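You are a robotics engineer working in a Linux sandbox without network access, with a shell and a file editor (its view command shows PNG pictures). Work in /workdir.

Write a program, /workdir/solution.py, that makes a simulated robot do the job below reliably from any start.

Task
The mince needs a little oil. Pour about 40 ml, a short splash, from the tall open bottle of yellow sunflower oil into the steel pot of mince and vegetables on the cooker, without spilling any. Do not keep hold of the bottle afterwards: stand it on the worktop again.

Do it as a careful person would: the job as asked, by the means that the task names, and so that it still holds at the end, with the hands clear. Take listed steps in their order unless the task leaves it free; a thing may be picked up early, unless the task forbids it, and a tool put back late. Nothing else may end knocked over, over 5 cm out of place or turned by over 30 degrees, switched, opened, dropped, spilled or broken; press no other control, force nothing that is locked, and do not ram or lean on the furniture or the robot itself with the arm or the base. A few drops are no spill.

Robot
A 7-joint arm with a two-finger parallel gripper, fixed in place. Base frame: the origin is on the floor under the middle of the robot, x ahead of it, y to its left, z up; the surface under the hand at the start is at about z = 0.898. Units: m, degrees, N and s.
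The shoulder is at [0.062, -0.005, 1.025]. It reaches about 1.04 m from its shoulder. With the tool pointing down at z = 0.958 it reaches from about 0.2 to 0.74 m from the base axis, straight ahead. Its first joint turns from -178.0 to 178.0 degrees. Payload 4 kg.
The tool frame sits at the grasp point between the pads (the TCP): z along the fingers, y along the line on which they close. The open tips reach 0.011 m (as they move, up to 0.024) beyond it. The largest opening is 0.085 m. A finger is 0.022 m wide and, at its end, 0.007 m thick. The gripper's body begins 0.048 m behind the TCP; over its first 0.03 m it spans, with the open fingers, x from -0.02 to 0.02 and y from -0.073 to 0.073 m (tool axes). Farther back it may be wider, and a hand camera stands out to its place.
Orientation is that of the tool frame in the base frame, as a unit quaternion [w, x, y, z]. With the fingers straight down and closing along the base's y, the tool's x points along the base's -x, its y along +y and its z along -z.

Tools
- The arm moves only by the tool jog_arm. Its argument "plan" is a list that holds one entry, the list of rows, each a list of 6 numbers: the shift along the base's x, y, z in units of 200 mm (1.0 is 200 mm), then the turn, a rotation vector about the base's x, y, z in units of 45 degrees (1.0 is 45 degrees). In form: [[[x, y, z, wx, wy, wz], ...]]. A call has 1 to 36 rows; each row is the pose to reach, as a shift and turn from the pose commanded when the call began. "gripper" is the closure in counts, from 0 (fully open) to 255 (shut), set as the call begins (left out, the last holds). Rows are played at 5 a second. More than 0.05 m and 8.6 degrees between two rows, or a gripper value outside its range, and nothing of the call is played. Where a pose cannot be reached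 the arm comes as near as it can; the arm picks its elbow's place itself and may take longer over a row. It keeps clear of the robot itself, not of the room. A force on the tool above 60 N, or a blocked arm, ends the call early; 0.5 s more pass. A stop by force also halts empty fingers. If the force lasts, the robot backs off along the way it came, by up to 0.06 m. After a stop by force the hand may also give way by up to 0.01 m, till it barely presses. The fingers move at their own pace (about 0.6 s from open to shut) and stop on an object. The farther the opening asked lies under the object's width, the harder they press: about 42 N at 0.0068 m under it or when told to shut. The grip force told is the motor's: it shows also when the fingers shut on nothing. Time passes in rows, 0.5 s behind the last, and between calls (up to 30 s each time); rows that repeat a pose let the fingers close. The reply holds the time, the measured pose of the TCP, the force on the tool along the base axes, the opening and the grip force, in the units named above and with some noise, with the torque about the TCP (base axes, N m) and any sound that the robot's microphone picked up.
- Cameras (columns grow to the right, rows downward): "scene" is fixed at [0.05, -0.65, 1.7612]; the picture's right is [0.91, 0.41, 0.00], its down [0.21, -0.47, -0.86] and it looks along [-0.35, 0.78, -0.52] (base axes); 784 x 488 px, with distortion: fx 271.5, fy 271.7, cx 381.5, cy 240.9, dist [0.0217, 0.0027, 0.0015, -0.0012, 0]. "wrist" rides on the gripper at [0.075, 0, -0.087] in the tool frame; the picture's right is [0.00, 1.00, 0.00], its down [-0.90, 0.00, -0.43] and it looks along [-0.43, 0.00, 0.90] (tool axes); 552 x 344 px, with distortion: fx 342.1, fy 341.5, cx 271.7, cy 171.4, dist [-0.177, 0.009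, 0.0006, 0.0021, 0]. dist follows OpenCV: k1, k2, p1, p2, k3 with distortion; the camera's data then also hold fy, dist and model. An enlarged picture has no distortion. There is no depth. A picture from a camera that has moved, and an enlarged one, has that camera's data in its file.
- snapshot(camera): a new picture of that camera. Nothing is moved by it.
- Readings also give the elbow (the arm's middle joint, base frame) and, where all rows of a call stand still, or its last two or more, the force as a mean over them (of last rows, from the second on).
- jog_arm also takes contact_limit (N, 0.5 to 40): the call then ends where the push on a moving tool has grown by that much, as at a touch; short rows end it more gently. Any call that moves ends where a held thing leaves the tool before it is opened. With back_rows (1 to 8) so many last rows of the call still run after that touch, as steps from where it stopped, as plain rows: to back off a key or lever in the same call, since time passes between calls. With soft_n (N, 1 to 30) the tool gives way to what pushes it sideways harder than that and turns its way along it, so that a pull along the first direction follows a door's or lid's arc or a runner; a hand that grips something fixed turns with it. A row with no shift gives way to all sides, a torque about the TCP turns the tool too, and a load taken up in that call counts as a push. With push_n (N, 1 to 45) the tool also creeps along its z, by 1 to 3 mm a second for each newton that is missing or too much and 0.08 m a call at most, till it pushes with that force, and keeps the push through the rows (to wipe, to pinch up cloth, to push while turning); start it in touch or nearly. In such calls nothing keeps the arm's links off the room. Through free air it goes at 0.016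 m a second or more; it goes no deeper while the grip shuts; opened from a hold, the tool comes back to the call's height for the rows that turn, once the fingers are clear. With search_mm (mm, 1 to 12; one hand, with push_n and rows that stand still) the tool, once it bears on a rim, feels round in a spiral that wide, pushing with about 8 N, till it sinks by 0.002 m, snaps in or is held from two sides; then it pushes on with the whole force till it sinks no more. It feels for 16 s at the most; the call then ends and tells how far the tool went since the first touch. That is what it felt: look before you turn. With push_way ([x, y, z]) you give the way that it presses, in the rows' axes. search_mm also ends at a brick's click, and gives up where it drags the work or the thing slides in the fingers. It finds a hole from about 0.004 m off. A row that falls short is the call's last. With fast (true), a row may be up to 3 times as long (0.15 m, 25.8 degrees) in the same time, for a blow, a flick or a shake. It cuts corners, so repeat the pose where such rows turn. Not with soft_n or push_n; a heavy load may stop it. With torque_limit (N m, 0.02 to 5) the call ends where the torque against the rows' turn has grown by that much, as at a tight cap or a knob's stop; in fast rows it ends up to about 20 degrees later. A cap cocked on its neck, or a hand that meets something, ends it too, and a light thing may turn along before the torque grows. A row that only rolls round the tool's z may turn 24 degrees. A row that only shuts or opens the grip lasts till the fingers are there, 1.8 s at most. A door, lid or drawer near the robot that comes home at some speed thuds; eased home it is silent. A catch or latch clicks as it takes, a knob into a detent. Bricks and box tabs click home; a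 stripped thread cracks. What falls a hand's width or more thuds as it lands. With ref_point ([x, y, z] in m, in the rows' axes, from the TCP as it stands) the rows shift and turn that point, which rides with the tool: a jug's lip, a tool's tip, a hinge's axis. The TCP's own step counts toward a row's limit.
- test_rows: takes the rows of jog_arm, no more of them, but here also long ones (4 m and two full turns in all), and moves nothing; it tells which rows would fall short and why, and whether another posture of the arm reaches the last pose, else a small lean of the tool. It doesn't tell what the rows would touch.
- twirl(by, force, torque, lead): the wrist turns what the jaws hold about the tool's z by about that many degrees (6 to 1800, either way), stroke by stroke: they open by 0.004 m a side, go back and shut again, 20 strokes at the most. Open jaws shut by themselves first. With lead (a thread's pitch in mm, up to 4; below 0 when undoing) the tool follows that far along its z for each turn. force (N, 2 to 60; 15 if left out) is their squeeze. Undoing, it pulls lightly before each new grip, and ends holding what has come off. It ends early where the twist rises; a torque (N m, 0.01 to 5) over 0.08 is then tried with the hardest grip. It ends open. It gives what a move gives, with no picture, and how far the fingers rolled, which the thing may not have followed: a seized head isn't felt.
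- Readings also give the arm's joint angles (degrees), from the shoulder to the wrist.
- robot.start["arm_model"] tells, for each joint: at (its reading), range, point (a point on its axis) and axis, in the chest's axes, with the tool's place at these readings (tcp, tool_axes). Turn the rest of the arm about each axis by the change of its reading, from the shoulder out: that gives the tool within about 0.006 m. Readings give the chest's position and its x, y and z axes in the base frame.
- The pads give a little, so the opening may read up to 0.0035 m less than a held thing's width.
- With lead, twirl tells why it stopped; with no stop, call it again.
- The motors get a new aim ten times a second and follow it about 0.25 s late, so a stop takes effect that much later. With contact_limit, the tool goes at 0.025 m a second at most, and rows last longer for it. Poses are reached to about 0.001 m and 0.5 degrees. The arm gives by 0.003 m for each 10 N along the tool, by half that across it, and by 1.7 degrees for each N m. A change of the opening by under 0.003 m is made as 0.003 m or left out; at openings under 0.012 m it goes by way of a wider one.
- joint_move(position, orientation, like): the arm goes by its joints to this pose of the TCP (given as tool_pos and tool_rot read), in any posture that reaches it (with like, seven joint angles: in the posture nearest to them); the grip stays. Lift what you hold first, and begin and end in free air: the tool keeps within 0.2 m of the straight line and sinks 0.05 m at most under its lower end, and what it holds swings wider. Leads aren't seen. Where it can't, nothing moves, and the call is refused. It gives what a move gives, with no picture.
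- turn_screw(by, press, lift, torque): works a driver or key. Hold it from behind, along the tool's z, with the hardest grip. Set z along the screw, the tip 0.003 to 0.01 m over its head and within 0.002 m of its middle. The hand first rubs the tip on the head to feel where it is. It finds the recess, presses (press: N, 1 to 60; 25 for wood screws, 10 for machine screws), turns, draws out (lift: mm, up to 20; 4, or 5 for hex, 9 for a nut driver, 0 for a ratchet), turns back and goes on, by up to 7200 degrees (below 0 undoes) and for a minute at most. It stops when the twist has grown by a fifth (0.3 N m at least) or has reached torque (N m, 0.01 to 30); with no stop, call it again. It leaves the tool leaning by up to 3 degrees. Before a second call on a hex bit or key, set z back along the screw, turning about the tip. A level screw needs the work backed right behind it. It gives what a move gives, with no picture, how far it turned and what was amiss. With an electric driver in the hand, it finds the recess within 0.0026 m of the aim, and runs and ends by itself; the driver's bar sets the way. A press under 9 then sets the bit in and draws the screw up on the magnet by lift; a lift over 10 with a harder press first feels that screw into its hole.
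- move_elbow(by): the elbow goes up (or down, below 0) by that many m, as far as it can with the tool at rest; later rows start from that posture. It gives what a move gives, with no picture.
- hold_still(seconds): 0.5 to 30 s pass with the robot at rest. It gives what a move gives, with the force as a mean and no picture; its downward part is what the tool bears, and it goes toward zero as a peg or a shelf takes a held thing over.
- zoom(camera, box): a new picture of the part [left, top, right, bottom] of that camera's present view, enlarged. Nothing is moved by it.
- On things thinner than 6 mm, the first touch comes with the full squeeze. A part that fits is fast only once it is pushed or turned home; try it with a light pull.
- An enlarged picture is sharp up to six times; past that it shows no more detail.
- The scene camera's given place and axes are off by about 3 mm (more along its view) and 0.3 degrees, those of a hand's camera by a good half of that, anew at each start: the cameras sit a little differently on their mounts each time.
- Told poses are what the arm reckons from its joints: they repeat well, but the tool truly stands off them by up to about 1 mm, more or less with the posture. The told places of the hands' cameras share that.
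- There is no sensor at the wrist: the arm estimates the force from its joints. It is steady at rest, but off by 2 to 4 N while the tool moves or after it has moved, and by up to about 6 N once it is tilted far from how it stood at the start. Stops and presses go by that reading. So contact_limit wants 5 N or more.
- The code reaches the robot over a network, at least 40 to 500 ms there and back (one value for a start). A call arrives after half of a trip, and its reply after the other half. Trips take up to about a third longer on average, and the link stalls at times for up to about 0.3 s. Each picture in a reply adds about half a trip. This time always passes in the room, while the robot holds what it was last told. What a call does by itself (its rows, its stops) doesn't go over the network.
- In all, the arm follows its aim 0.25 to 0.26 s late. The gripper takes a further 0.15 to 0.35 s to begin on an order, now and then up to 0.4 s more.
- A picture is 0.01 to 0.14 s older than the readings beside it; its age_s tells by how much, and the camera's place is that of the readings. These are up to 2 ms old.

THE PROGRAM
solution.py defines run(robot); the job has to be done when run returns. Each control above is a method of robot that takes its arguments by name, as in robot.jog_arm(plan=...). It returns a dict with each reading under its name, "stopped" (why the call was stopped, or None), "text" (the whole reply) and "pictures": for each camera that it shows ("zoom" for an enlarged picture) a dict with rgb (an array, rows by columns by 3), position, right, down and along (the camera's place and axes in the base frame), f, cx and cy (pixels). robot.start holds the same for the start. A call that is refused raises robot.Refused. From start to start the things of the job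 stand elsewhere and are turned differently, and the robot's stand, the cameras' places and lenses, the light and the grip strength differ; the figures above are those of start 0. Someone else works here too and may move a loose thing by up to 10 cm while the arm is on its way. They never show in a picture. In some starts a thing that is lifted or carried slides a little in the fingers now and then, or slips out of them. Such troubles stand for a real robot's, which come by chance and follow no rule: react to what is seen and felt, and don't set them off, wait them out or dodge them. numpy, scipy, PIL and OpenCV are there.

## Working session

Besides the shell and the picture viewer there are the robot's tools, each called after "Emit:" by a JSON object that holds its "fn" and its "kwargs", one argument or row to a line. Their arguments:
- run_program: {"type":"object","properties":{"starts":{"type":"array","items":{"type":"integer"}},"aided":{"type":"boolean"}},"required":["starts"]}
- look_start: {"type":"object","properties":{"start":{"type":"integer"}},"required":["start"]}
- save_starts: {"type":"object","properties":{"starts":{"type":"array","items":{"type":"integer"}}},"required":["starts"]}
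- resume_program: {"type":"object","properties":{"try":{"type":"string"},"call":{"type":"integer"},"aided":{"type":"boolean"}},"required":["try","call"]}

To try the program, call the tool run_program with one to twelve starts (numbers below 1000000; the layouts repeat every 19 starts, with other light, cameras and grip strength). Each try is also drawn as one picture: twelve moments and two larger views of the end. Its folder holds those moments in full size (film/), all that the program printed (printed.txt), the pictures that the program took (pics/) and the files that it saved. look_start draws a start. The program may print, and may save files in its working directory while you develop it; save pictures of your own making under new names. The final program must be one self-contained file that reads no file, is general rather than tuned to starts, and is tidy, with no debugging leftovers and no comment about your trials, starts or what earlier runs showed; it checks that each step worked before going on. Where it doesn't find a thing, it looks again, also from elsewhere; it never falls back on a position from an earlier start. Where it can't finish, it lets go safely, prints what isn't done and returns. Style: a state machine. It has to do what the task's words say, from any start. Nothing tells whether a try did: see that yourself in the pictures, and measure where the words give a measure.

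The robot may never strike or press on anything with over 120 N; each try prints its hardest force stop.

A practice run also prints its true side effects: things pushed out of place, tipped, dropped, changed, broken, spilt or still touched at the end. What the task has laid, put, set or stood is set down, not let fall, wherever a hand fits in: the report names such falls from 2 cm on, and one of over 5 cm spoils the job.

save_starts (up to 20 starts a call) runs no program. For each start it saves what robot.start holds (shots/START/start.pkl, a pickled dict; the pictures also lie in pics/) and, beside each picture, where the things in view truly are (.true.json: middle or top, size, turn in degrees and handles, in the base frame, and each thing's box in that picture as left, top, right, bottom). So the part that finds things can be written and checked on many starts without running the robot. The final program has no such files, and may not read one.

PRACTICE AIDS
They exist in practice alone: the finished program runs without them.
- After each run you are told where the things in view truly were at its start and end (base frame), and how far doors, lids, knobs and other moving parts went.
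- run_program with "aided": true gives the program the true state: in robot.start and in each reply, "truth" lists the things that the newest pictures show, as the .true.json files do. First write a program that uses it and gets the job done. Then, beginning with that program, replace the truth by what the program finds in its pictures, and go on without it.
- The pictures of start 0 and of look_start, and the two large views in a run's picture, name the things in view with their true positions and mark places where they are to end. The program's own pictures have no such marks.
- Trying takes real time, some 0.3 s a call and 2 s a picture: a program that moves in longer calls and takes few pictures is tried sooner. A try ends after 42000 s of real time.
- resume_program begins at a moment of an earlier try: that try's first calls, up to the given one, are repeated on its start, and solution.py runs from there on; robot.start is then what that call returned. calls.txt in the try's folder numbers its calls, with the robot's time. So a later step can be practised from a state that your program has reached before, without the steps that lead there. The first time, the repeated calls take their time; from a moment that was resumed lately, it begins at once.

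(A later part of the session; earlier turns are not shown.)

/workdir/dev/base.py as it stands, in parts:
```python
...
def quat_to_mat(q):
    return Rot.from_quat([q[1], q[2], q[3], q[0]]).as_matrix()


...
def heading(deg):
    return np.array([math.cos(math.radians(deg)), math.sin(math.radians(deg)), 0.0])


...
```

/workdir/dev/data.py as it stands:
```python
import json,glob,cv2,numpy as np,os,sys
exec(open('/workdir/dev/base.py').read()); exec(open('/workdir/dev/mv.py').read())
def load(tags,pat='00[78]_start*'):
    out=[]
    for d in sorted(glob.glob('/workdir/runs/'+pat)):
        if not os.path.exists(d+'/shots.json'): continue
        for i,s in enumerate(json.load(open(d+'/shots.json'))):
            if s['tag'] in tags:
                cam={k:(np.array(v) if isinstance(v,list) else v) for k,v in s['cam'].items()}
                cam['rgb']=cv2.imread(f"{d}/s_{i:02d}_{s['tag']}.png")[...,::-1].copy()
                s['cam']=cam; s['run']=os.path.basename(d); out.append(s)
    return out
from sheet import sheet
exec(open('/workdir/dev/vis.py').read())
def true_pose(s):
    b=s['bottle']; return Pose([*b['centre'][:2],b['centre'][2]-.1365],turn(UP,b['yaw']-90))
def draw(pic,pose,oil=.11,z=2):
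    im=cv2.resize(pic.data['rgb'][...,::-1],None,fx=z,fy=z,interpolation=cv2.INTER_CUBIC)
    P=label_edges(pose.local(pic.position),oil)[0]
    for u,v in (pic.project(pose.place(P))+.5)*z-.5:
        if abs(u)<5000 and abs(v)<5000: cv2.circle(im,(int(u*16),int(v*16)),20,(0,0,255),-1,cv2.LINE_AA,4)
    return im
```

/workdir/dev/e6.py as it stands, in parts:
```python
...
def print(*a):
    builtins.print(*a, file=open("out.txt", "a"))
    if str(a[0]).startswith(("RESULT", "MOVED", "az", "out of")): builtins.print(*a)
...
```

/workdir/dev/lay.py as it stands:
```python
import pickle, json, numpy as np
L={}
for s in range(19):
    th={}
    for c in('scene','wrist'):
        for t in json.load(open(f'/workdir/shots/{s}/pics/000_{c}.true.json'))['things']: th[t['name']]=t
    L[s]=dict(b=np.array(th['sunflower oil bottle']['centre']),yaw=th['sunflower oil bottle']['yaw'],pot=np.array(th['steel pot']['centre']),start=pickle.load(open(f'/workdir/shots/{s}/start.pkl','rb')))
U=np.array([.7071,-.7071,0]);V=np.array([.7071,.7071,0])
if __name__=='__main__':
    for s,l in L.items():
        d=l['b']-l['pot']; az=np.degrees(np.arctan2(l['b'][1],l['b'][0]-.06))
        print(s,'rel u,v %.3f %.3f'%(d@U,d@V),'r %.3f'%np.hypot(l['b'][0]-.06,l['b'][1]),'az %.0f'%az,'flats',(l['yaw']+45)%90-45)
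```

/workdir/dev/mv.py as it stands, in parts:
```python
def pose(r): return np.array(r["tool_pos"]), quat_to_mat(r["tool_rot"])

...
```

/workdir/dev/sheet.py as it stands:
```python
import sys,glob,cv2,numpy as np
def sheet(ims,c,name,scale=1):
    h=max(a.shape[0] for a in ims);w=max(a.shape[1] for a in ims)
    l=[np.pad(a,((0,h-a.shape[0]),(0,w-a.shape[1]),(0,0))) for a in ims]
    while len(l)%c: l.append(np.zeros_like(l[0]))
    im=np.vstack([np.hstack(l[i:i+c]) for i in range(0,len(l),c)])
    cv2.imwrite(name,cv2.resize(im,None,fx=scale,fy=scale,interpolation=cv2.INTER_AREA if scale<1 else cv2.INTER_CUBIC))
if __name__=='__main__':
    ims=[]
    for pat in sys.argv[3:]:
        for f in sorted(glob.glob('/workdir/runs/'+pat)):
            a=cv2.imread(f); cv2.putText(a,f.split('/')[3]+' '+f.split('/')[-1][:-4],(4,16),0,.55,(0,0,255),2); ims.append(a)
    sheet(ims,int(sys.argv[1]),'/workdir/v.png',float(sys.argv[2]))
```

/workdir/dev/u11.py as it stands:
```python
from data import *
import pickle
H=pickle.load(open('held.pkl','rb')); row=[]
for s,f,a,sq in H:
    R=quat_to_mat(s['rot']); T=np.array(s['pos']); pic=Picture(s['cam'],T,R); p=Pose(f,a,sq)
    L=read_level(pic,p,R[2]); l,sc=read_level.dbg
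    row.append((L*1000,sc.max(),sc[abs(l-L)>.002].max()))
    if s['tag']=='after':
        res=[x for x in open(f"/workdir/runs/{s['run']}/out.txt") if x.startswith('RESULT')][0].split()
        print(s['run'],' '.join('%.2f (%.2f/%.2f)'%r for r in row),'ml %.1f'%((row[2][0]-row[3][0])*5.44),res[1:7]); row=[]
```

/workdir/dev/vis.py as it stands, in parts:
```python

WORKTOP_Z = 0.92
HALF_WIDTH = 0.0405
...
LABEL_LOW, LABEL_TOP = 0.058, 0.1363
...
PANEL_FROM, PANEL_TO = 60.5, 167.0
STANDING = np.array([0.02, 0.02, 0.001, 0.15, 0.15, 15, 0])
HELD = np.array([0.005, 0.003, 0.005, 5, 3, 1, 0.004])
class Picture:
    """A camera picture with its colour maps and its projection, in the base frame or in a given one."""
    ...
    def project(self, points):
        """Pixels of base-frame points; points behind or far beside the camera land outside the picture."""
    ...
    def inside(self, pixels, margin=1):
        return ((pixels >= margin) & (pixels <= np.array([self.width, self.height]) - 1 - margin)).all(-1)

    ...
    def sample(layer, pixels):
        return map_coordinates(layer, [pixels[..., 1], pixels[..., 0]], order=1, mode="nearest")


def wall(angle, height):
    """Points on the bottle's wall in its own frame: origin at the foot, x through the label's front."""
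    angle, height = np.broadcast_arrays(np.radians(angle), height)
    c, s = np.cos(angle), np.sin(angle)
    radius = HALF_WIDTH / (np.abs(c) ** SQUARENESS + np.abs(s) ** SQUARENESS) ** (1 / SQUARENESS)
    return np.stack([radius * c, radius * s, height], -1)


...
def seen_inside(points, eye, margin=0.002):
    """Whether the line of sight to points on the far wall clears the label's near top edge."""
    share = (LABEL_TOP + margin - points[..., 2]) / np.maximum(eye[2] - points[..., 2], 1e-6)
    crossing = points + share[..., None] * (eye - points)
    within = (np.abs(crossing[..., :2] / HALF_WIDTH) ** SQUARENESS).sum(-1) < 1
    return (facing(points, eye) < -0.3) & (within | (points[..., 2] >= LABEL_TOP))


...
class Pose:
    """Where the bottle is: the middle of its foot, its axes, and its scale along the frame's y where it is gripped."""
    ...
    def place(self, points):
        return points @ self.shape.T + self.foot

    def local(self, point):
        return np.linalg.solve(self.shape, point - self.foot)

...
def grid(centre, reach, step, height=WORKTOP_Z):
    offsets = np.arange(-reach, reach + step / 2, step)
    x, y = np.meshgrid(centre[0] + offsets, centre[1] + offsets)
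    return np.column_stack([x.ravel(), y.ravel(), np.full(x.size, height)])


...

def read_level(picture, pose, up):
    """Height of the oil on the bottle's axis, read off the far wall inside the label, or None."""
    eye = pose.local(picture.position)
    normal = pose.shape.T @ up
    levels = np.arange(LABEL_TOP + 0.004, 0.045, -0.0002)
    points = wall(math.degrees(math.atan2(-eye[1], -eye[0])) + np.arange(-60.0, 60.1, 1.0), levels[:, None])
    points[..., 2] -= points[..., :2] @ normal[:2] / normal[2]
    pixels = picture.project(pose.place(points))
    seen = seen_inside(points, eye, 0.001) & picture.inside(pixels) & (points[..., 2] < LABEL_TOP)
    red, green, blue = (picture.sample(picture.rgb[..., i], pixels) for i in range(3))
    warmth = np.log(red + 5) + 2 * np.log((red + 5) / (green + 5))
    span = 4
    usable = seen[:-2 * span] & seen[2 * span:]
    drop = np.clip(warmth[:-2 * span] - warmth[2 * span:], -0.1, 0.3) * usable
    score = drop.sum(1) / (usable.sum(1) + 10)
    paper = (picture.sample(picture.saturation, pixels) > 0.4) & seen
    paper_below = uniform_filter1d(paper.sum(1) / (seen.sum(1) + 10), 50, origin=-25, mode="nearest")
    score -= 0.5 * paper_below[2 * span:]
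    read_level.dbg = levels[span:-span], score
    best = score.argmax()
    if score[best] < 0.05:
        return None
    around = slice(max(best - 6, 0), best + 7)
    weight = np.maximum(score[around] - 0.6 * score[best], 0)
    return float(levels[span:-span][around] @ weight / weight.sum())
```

View /workdir/v.png

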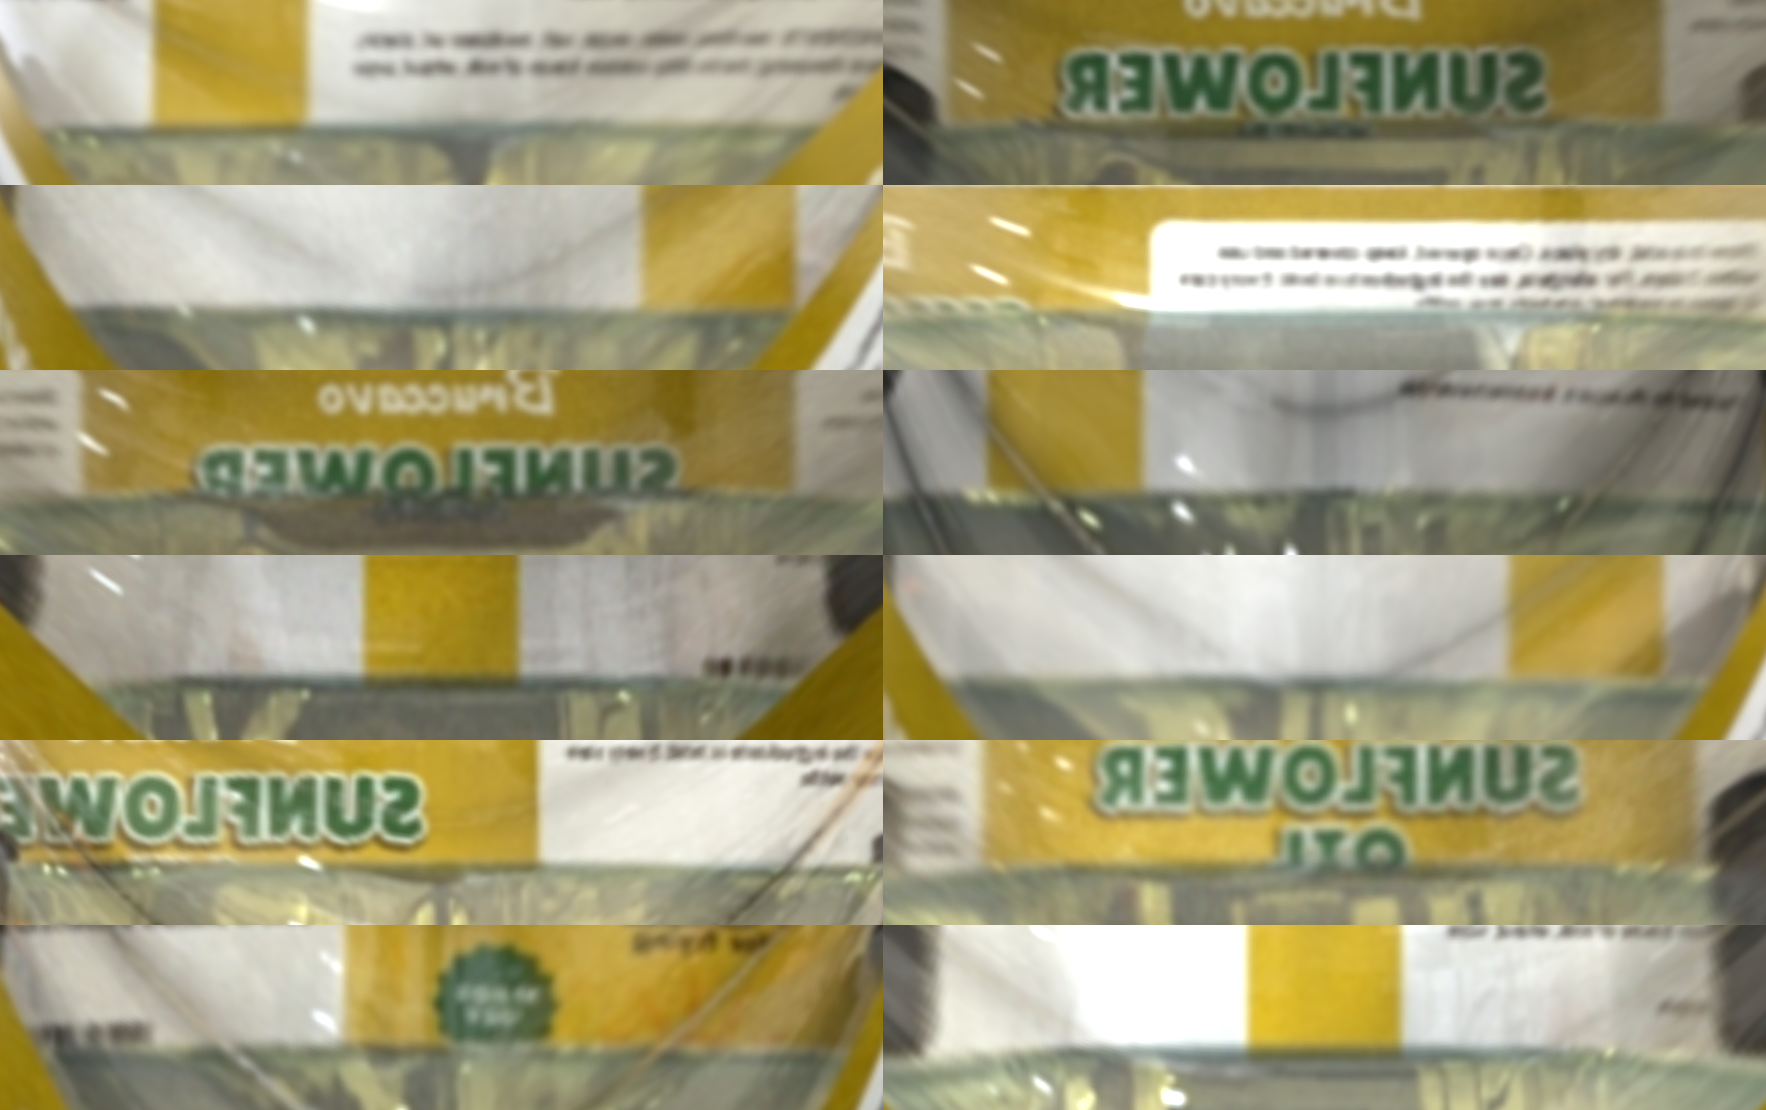

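```bash
cd /workdir/dev; python3 - <<'EOF'
s=open('vis.py').read()
a=s.index('def read_level')
s=s[:a]+'''def read_level(picture, pose, up):
    """Height of the oil on the bottle's axis, read off the far wall inside the label, or None."""
    eye = pose.local(picture.position)
    normal = pose.shape.T @ up
    levels = np.arange(LABEL_TOP + 0.006, 0.045, -0.0002)
    angles = (math.degrees(math.atan2(-eye[1], -eye[0])) + np.arange(-72.0, 72.1, 1.0) + 180) % 360 - 180
    points = wall(angles, levels[:, None])
    points[..., 2] -= points[..., :2] @ normal[:2] / normal[2]
    pixels = picture.project(pose.place(points))
    height = points[..., 2]
    seen = seen_inside(points, eye, 0.001) & picture.inside(pixels) & (height < LABEL_TOP - 0.001)
    for first, last, low, top in PRINTED:
        seen &= ~((angles > first) & (angles < last) & (height > low) & (height < top))
    red, green = (picture.sample(picture.rgb[..., i], pixels) + 5 for i in range(2))
    warmth = np.log(red) + 2 * np.log(red / green)

    def drop(span):
        usable = seen & np.roll(seen, span, 0) & np.roll(seen, -span, 0)
        fall = np.clip(np.roll(warmth, span, 0) - np.roll(warmth, -span, 0), -0.1, 0.3)
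        return (fall * usable).sum(1) / (usable.sum(1) + 8)

    sharp = drop(4)
    score = np.minimum(sharp, drop(9) + 0.03)
    read_level.dbg = levels, score
    best = score.argmax()
    if score[best] < 0.1:
        return None
    around = slice(max(best - 7, 0), best + 8)
    weight = np.maximum(sharp[around] - 0.6 * sharp[around].max(), 0)
    return float(levels[around] @ weight / weight.sum())
'''
s=s.replace("STANDING =","PRINTED = ((-45, 45, 0.111, 0.133), (-17, 17, 0.094, 0.112), (18, 46, 0.077, 0.098), (-180, 180, 0.130, 0.133))\nSTANDING =")
open('vis.py','w').write(s)
EOF
python3 u11.py
```

```text
008_start0 103.10 (0.28/0.13) 103.13 (0.28/0.13) 103.17 (0.28/0.14) 94.62 (0.28/0.13) ml 46.5 ['onset', '87.07', 'poured', '41.3', '+-', '7.8']
008_start1 111.18 (0.25/0.05) 111.16 (0.23/0.08) 111.16 (0.21/0.07) 104.08 (0.25/0.08) ml 38.5 ['onset', '86.26', 'poured', '39.3', '+-', '7.9']
008_start10 91.68 (0.28/0.09) 91.67 (0.28/0.11) 91.66 (0.28/0.11) 82.29 (0.25/0.13) ml 51.0 ['onset', '88.26', 'poured', '38.6', '+-', '13.1']
008_start12 119.96 (0.26/0.07) 120.03 (0.26/0.10) 119.99 (0.24/0.08) 112.20 (0.28/0.07) ml 42.4 ['onset', '85.30', 'poured', '38.6', '+-', '9.5']
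008_start14 114.45 (0.25/0.06) 114.43 (0.25/0.04) 114.50 (0.25/0.05) 107.00 (0.23/0.06) ml 40.8 ['onset', '85.66', 'poured', '42.5', '+-', '11.4']
008_start2 90.73 (0.28/0.14) 90.49 (0.25/0.11) 90.36 (0.26/0.13) 82.60 (0.23/0.13) ml 42.2 ['onset', '88.28', 'poured', '37.4', '+-', '7.7']
008_start3 85.38 (0.26/0.09) 85.44 (0.26/0.09) 85.43 (0.26/0.08) 77.73 (0.27/0.08) ml 41.9 ['onset', '88.97', 'poured', '40.1', '+-', '8.2']
008_start4 88.03 (0.28/0.12) 88.02 (0.28/0.11) 87.91 (0.27/0.11) 74.88 (0.26/0.13) ml 70.9 ['onset', '89.19', 'poured', '46.8', '+-', '12.9']
008_start5 109.59 (0.28/0.08) 109.60 (0.28/0.08) 109.53 (0.27/0.10) 102.56 (0.27/0.08) ml 37.9 ['onset', '86.05', 'poured', '40.5', '+-', '9.2']
008_start6 105.40 (0.25/0.06) 105.18 (0.25/0.11) 105.25 (0.24/0.06) 96.64 (0.22/0.07) ml 46.8 ['onset', '86.68', 'poured', '40.3', '+-', '11.3']
008_start8 85.77 (0.25/0.15) 85.80 (0.25/0.16) 85.79 (0.26/0.13) 77.92 (0.24/0.11) ml 42.8 ['onset', '88.77', 'poured', '39.3', '+-', '9.7']
008_start9 95.77 (0.26/0.12) 95.76 (0.25/0.12) 95.76 (0.23/0.08) 87.40 (0.22/0.09) ml 45.5 ['onset', '88.04', 'poured', '39.5', '+-', '6.7']
```

```bash
cd /workdir/dev
cat > f2.py <<'EOF'
from data import *
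import pickle
np.set_printoptions(suppress=True,linewidth=190,precision=3)
H=pickle.load(open('held.pkl','rb')); Lv={}; ax={}
for s,f,a,sq in H:
    R=quat_to_mat(s['rot']); T=np.array(s['pos']); Lv[s['run'],s['tag']]=read_level(Picture(s['cam'],T,R),Pose(f,a,sq),R[2])*1000; ax[s['run'],s['tag']]=np.degrees(a[1,2])
D=[]
for run in sorted({k[0] for k in Lv}):
    log=json.load(open(f'/workdir/runs/{run}/log.json')); tt=[];th=[]; F=[]
    for p,l in zip(log,log[1:]):
        a=math.degrees(math.acos(min(1,quat_to_mat(l['rot'])[2,0]))); b=math.degrees(math.acos(min(1,quat_to_mat(p['rot'])[2,0])))
        if l['call']=='jog_arm' and abs(a-b)>.2:
            if a>b: tt+=[l['t']-.7,l['t']-.25]; th+=[b,a]
            elif b>80: tt+=[l['t']-1.3,l['t']-.5]; th+=[b,a]
        elif l['call']=='hold_still' and a>60: tt+=[l['t']]; th+=[a]; F.append((l['t']-.5,l['f'][2],p['call']=='hold_still'))
    t=np.arange(F[0][0],F[-1][0]+3,.05); D.append((run,t,np.interp(t,tt,th),Lv[run,'atpot'],Lv[run,'after'],np.array(F),ax[run,'atpot']))
def sim(x,th,L,off):
    out=[]
    for a in th+off-87:
        e=L-(x[0]+x[1]*a+x[2]*a*a); L-=x[3]*(max(e,0)/10)**1.5*.05; out.append(L)
    return np.array(out)
def res(x):
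    r=[]
    for d,o in zip(D,x[5:]):
        L=sim(x,d[2],d[3],o); r+=[(L[-1]-d[4])/.15,o/.15]
        F=d[5]; m=np.diff(F[:,1])/.00902+x[4]*np.diff(np.interp(F[:,0],d[1],L)); ok=(F[1:,2]>0)&(F[:-1,2]>0)
        m=m[ok]/1.7; r+=list(m/(1+(m/3)**2)**.35)
    return np.r_[r,x[2]/.3]
r=least_squares(res,np.r_[103,-9,0,1.2,5,np.zeros(12)]); sd=np.sqrt(np.diag(np.linalg.inv(r.jac.T@r.jac)))
print(r.x[:5],sd[:5]); print(r.x[5:],r.x[5:].std()); print(np.array([d[6] for d in D])); print([round(d[2].max(),2) for d in D]); print([round(d[1][-1]-d[1][0]) for d in D])
EOF
python3 f2.py
```

```text
[106.162 -10.001   0.192   1.504   5.208] [1.363 0.782 0.191 0.454 0.375]
[ 0.046 -0.101  0.205  0.029 -0.008  0.097 -0.135 -0.112  0.032  0.111  0.08  -0.246] 0.1209341230211564
[-0.274 -0.128  0.019  0.159 -0.2   -0.054 -0.016  0.39   0.231 -0.077 -0.013  0.092]
[np.float64(88.81), np.float64(87.65), np.float64(89.87), np.float64(86.98), np.float64(87.54), np.float64(90.0), np.float64(90.44), np.float64(91.38), np.float64(87.92), np.float64(88.28), np.float64(90.47), np.float64(89.68)]
[50, 48, 59, 48, 42, 42, 59, 51, 43, 49, 47, 49]
```

```bash
cd /workdir/dev; python3 sheet.py 3 .8 '008_start[0-9]/s_09_*.png' '008_start1[024]/s_09_*.png'
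```

```text
(no output)
```

View /workdir/v.png

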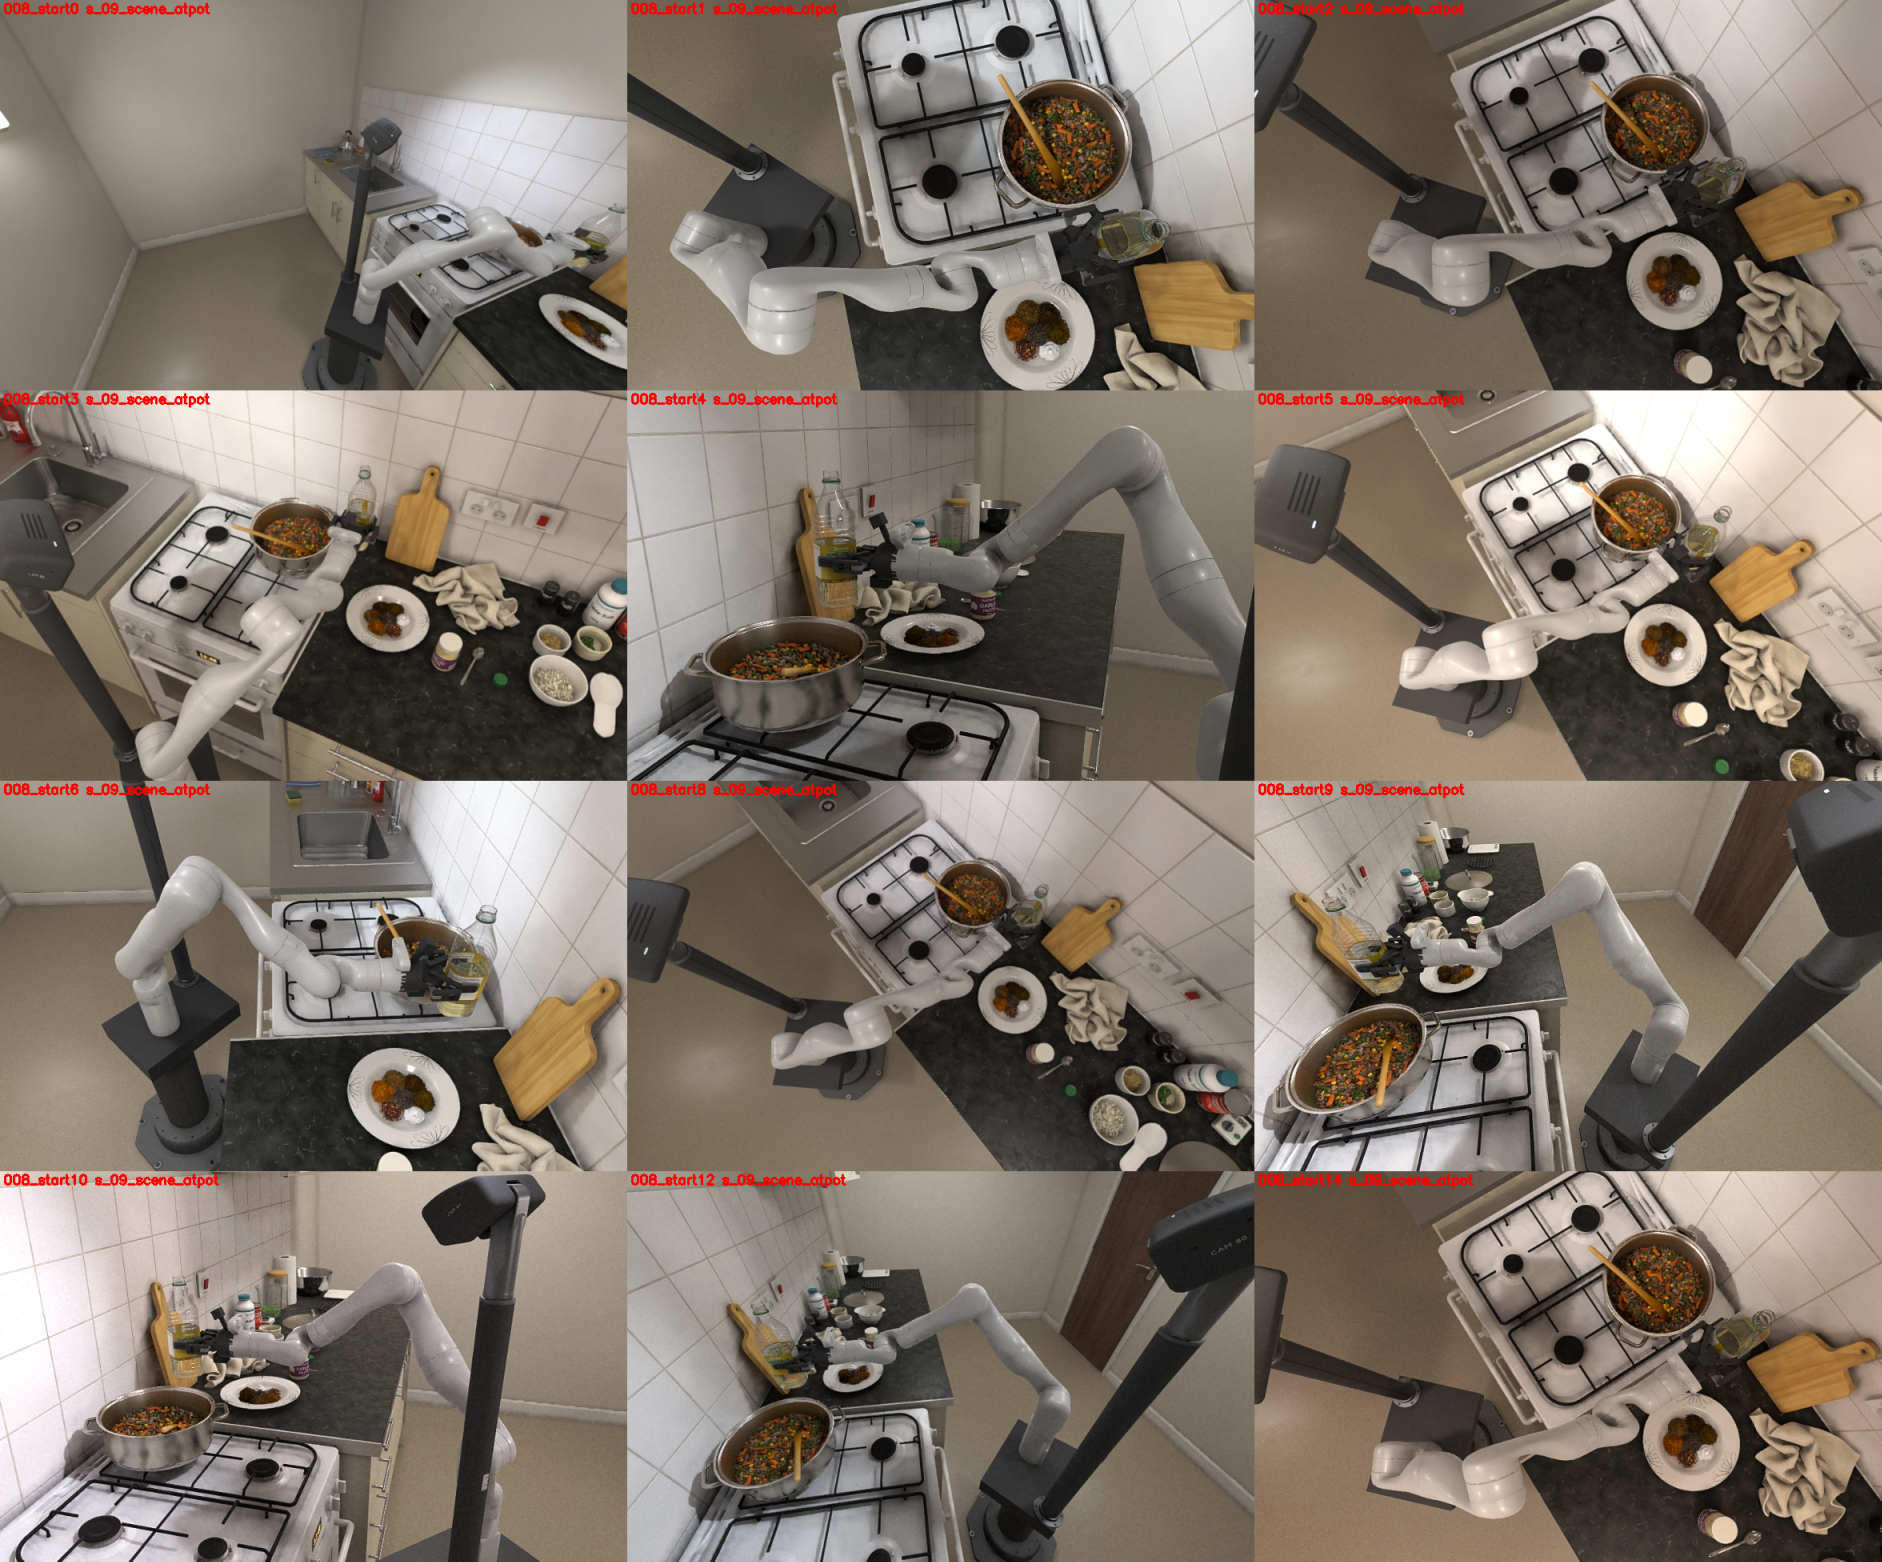

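```bash
cd /workdir/dev; cat > p1.py <<'EOF'
from data import *
ims=[]
for s in load(['scene_ready','survey','lifted'],'008*'):
    if s['run'][9:] not in('0','1','4','6','10','8','12','5'): continue
    pic=Picture(s['cam']); c=np.array([*s['pot']['centre'][:2],1.045]); a=np.radians(np.arange(0,360,10)); ring=np.stack([np.cos(a),np.sin(a),0*a],1)
    uv=pic.project(c+ring*.2); x0,y0=uv.min(0); x1,y1=uv.max(0); m=(x0+x1)/2,(y0+y1)/2; z=300/max(x1-x0,y1-y0)
    M=np.array([[z,0,150-z*m[0]],[0,z,110-z*m[1]]])
    r,g,b=cv2.split(pic.rgb); w=(r-b)/(r+g+b+20)
    A=cv2.warpAffine(pic.rgb[...,::-1].clip(0,255).astype(np.uint8),M,(300,220)); B=cv2.cvtColor(cv2.warpAffine((w*1200).clip(0,255).astype(np.uint8),M,(300,220)),cv2.COLOR_GRAY2BGR)
    for u,v in pic.project(c+ring*.13)@M[:,:2].T+M[:,2]: cv2.circle(B,(int(u),int(v)),1,(0,0,255),-1)
    ims+=[A,B]
sheet(ims,6,'/workdir/v.png',1)
EOF
python3 p1.py
```

```text
(no output)
```

View /workdir/v.png

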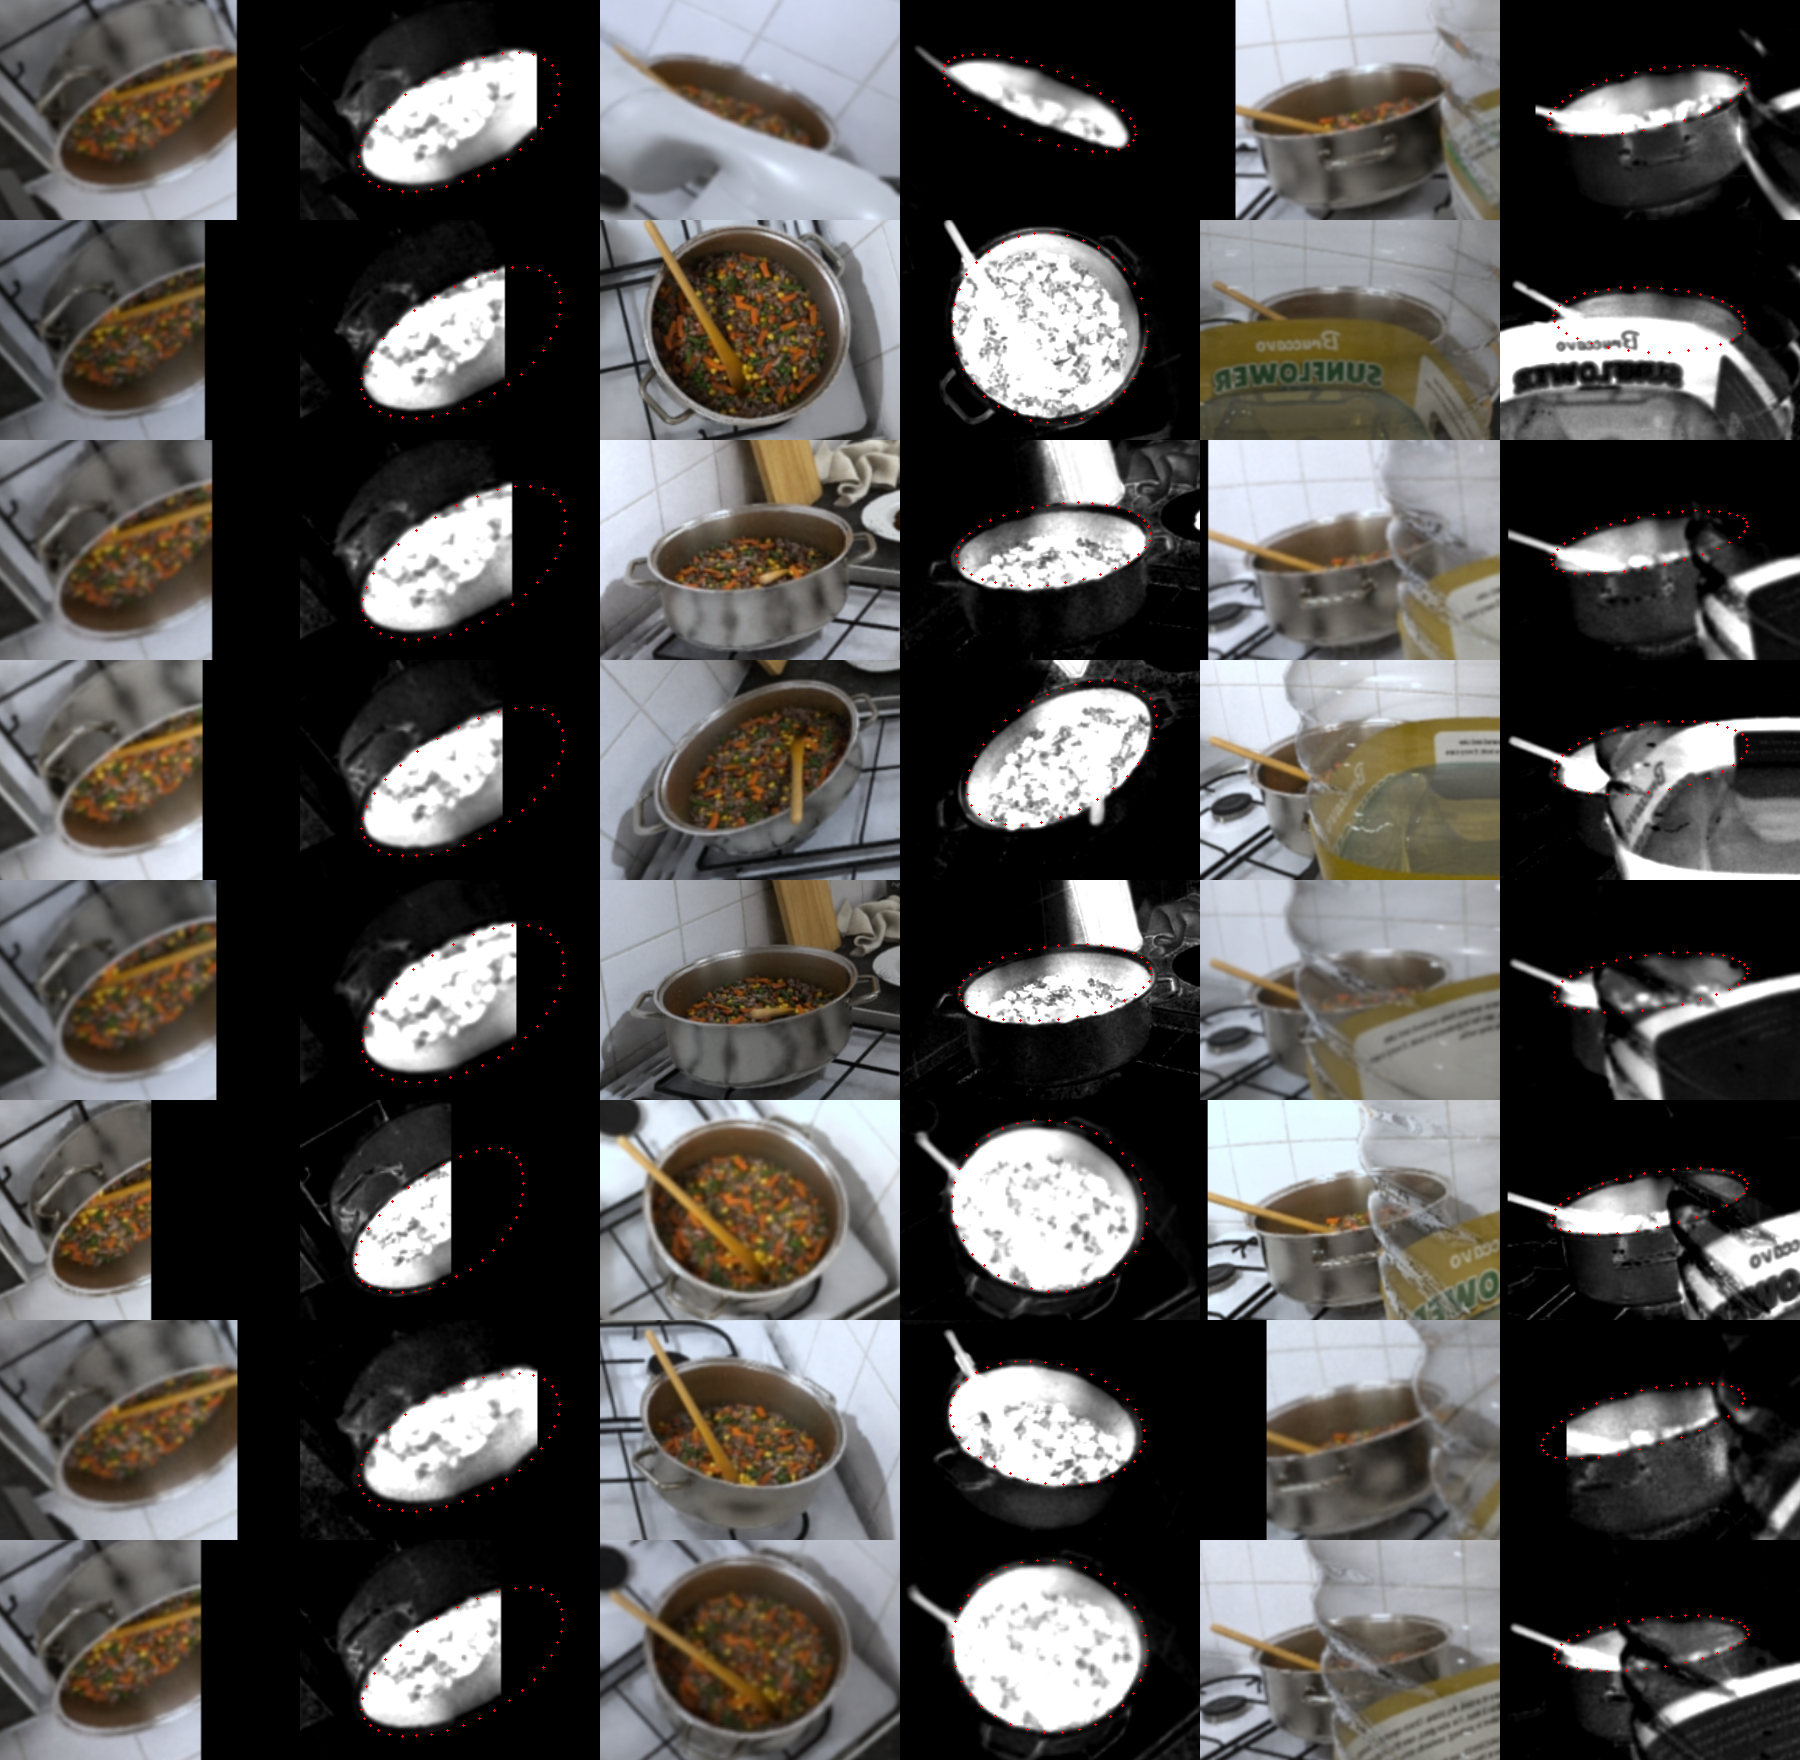

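```bash
cd /workdir/dev; cat >> vis.py <<'EOF'


def find_pot(picture, centre, reach, hidden=None):
    """The middle of the pot's rim, found as a circle of its size that is brown inside and not outside, or None."""
    red, _, blue = cv2.split(picture.rgb)
    brown = np.clip(((red - blue) / (3 * picture.bright + 20) - 0.03) / 0.07, 0, 1)
    known = np.ones_like(brown) if hidden is None else 1 - hidden.astype(np.float32)
    ring = np.array([heading(angle) for angle in range(0, 360, 10)]) * POT_RADIUS

    def scores(centres, band):
        pixels = picture.project(centres[:, None, None] + ring * np.reshape([0.5, 1 - band, 1 + band], (3, 1, 1)))
        seen = picture.inside(pixels) & (picture.sample(known, pixels) > 0.5)
        core, inner, outer = np.moveaxis(picture.sample(brown, pixels), 1, 0)
        edge = seen[:, 1] & seen[:, 2]
        filled = (core * seen[:, 0]).sum(1) / (seen[:, 0].sum(1) + 1)
        return filled * ((inner - outer) * edge).sum(1) / np.maximum(edge.sum(1), 0.6 * len(ring))

    centres = grid(centre, reach, 0.012, RIM_Z)
    centres = grid(centres[scores(centres, 0.2).argmax()], 0.03, 0.003, RIM_Z)
    match = scores(centres, 0.2) + scores(centres, 0.1)
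    find_pot.score = match.max() / 2
    if match.max() / 2 < 0.5:
        return None
    weight = np.maximum(match - 0.95 * match.max(), 0)
    return weight @ centres / weight.sum()
EOF
sed -i 's/^WORKTOP_Z = 0.92/WORKTOP_Z = 0.92\nRIM_Z = 1.043\nPOT_RADIUS = 0.125/' vis.py
cat > p2.py <<'EOF'
from data import *
from lay import L
np.set_printoptions(suppress=True,linewidth=220)
def test(name,items):
    out=[]
    for cam,c in items:
        t0=time.time(); p=find_pot(Picture(cam),[.45,.3],.6); d=[np.nan]*2 if p is None else (p-c)[:2]*1000
        out.append([find_pot.score*100,*d])
    print(name,'%.2fs'%(time.time()-t0)); print(np.array(out).T.round(0))
for c in('scene','wrist'): test('start '+c,[(l['start']['pictures'][c],l['pot']) for l in L.values()])
for tag in('survey','scene_ready','above','standoff','lifted','atpot','scene_atpot','scene_tilted'): test(tag,[(s['cam'],np.array(s['pot']['centre'])) for s in load([tag],'008*')])
EOF
python3 p2.py
```

```text
start scene 0.20s
[[ 65.  93.  93.  91.  81.  95.  93.  91.  95.  92.  85.  90.  93.  95.  90.  86.  95.  91.  92.]
 [ -1.  -6.  -4.  -7. -19.  -9.  -5.  -8.  -5.  -8. -18.  -3. -10.  -5.   0.  -6.   3.  -0.   3.]
 [-19.   1.  -8.  -2.   3.  -6. -10. -20.  -2.   2.  11.   6.  10.  -3.  -6.   9.  -4.  -5.  -5.]]
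start wrist 0.21s
[[ 61.  10.  65.  32.  39.  56.  31.  22.   3.  32.   9.  20.   4.  10.  18.  12.  39.  10.  40.]
 [-63.  nan -29.  nan  nan -62.  nan  nan  nan  nan  nan  nan  nan  nan  nan  nan  nan  nan  nan]
 [ 36.  nan   2.  nan  nan  57.  nan  nan  nan  nan  nan  nan  nan  nan  nan  nan  nan  nan  nan]]
survey 0.18s
[[ 90.  86.  86.  84.  88.  92.  85.  88.  79.  87.  82.  88.]
 [-10.  -9. -10.  -8.  -8.  -6.  -9. -13.   3. -14.  -8. -12.]
 [ -7. -11. -13. -13. -10.  -8. -15. -10. -19.  -6. -16. -11.]]
scene_ready 0.21s
[[ 51.  93.  85.  93.  91.  93.  91.  80.  95.  93.  95.  92.]
 [ -3.  -7. -18. -10.  -2.  -4.  -7. -19.  -8.  -5.  -5.  -9.]
 [ -8.   1.  10.  10.  -4.  -8.  -4.   5.  -6. -10.  -2.   3.]]
above 0.18s
[[ 82.  88.  80.  89.  83.  82.  79.  83.  82.  84.  79.  81.]
 [ -3.  -3.  -5.  -5.  -5.  -6.  -1.   0.  -6.  -4.  -1.   1.]
 [ -8.  -8.  -4.  -6. -10. -21.  -8.  -1.  -8.  -2. -11. -12.]]
standoff 0.18s
[[26. 40. 29. 34. 33. 34. 33. 40. 28. 28. 31. 29.]
 [nan nan nan nan nan nan nan nan nan nan nan nan]
 [nan nan nan nan nan nan nan nan nan nan nan nan]]
lifted 0.18s
[[ 68.  56.  35.  46.  51.  36.  35.  39.  38.  58.  36.  53.]
 [ -3. -10.  nan  nan -12.  nan  nan  nan  nan -28.  nan -31.]
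 [-10. -28.  nan  nan -34.  nan  nan  nan  nan -10.  nan -23.]]
atpot 0.19s
[[32. 34. 45. 32. 32. 37. 32. 45. 38. 33. 31. 27.]
 [nan nan nan nan nan nan nan nan nan nan nan nan]
 [nan nan nan nan nan nan nan nan nan nan nan nan]]
scene_atpot 0.20s
[[ 46.  93.  82.  93.  91.  93.  92.  78.  95.  31.  95.  92.]
 [ nan  -7. -18. -12.  -2.  -4. -11. -19. -10.  nan  -6. -11.]
 [ nan   1.  11.  11.  -5.  -8.  -2.   5.  -5.  nan  -1.   4.]]
scene_tilted 0.21s
[[ 43.  91.  84.  93.  88.  90.  86.  78.  83.  34.  86.  91.]
 [ nan -10. -17. -11.  -8. -10. -13. -19. -14.  nan -12. -10.]
 [ nan   3.  12.  12.  -5.  -6.  -0.   5.  -5.  nan   2.   4.]]
```

```bash
cd /workdir/dev; cat > p3.py <<'EOF'
from data import *
import data
from lay import L
items=[(Picture(l['start']['pictures']['scene']),l['pot']) for l in L.values()][1:]+[(Picture(s['cam']),np.array(s['pot']['centre'])) for s in load(['survey','above'],'008*')]
for z in(1.043,1.038,1.033):
  for r in(.12,.125):
    data.RIM_Z=z; data.POT_RADIUS=r; e=[];sc=[]
    for pic,c in items:
        p=find_pot(pic,c,.1); e.append((p-c)[:2]*1000); sc.append(find_pot.score)
    e=np.array(e); print(z,r,e.mean(0).round(1),e.std(0).round(1),np.hypot(*e.T).max().round(1),np.round([np.mean(sc),np.min(sc)],2))
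ims=[]
for s in load(['near'],'008*'):
    pic=Picture(s['cam'],np.array(s['pos']),quat_to_mat(s['rot']))
    y,z=np.meshgrid(np.r_[np.arange(-.06,-.03,.0002),np.arange(.03,.06,.0002)],np.arange(.02,-.03,-.0002)); P=np.stack([0*y+.011,y,z],-1)
    uv=pic.project(P).astype(np.float32); ims.append((cv2.remap(pic.rgb,uv[...,0],uv[...,1],cv2.INTER_CUBIC)[...,::-1]*2).clip(0,255).astype(np.uint8))
sheet(ims,6,'/workdir/v.png',1)
EOF
python3 p3.py
```

```text
1.043 0.12 [-5.4 -7.2] [5.2 7.6] 23.0 [0.88 0.79]
1.043 0.125 [-5.8 -6.3] [5.  7.3] 21.8 [0.87 0.79]
1.038 0.12 [-1.8 -1.1] [3.7 7.2] 16.6 [0.87 0.79]
1.038 0.125 [-2.8 -0.2] [3.6 6.6] 15.5 [0.88 0.79]
1.033 0.12 [1.7 4.9] [4.6 8.9] 23.6 [0.87 0.78]
1.033 0.125 [0.5 5.9] [4.4 8.1] 23.6 [0.88 0.79]
```

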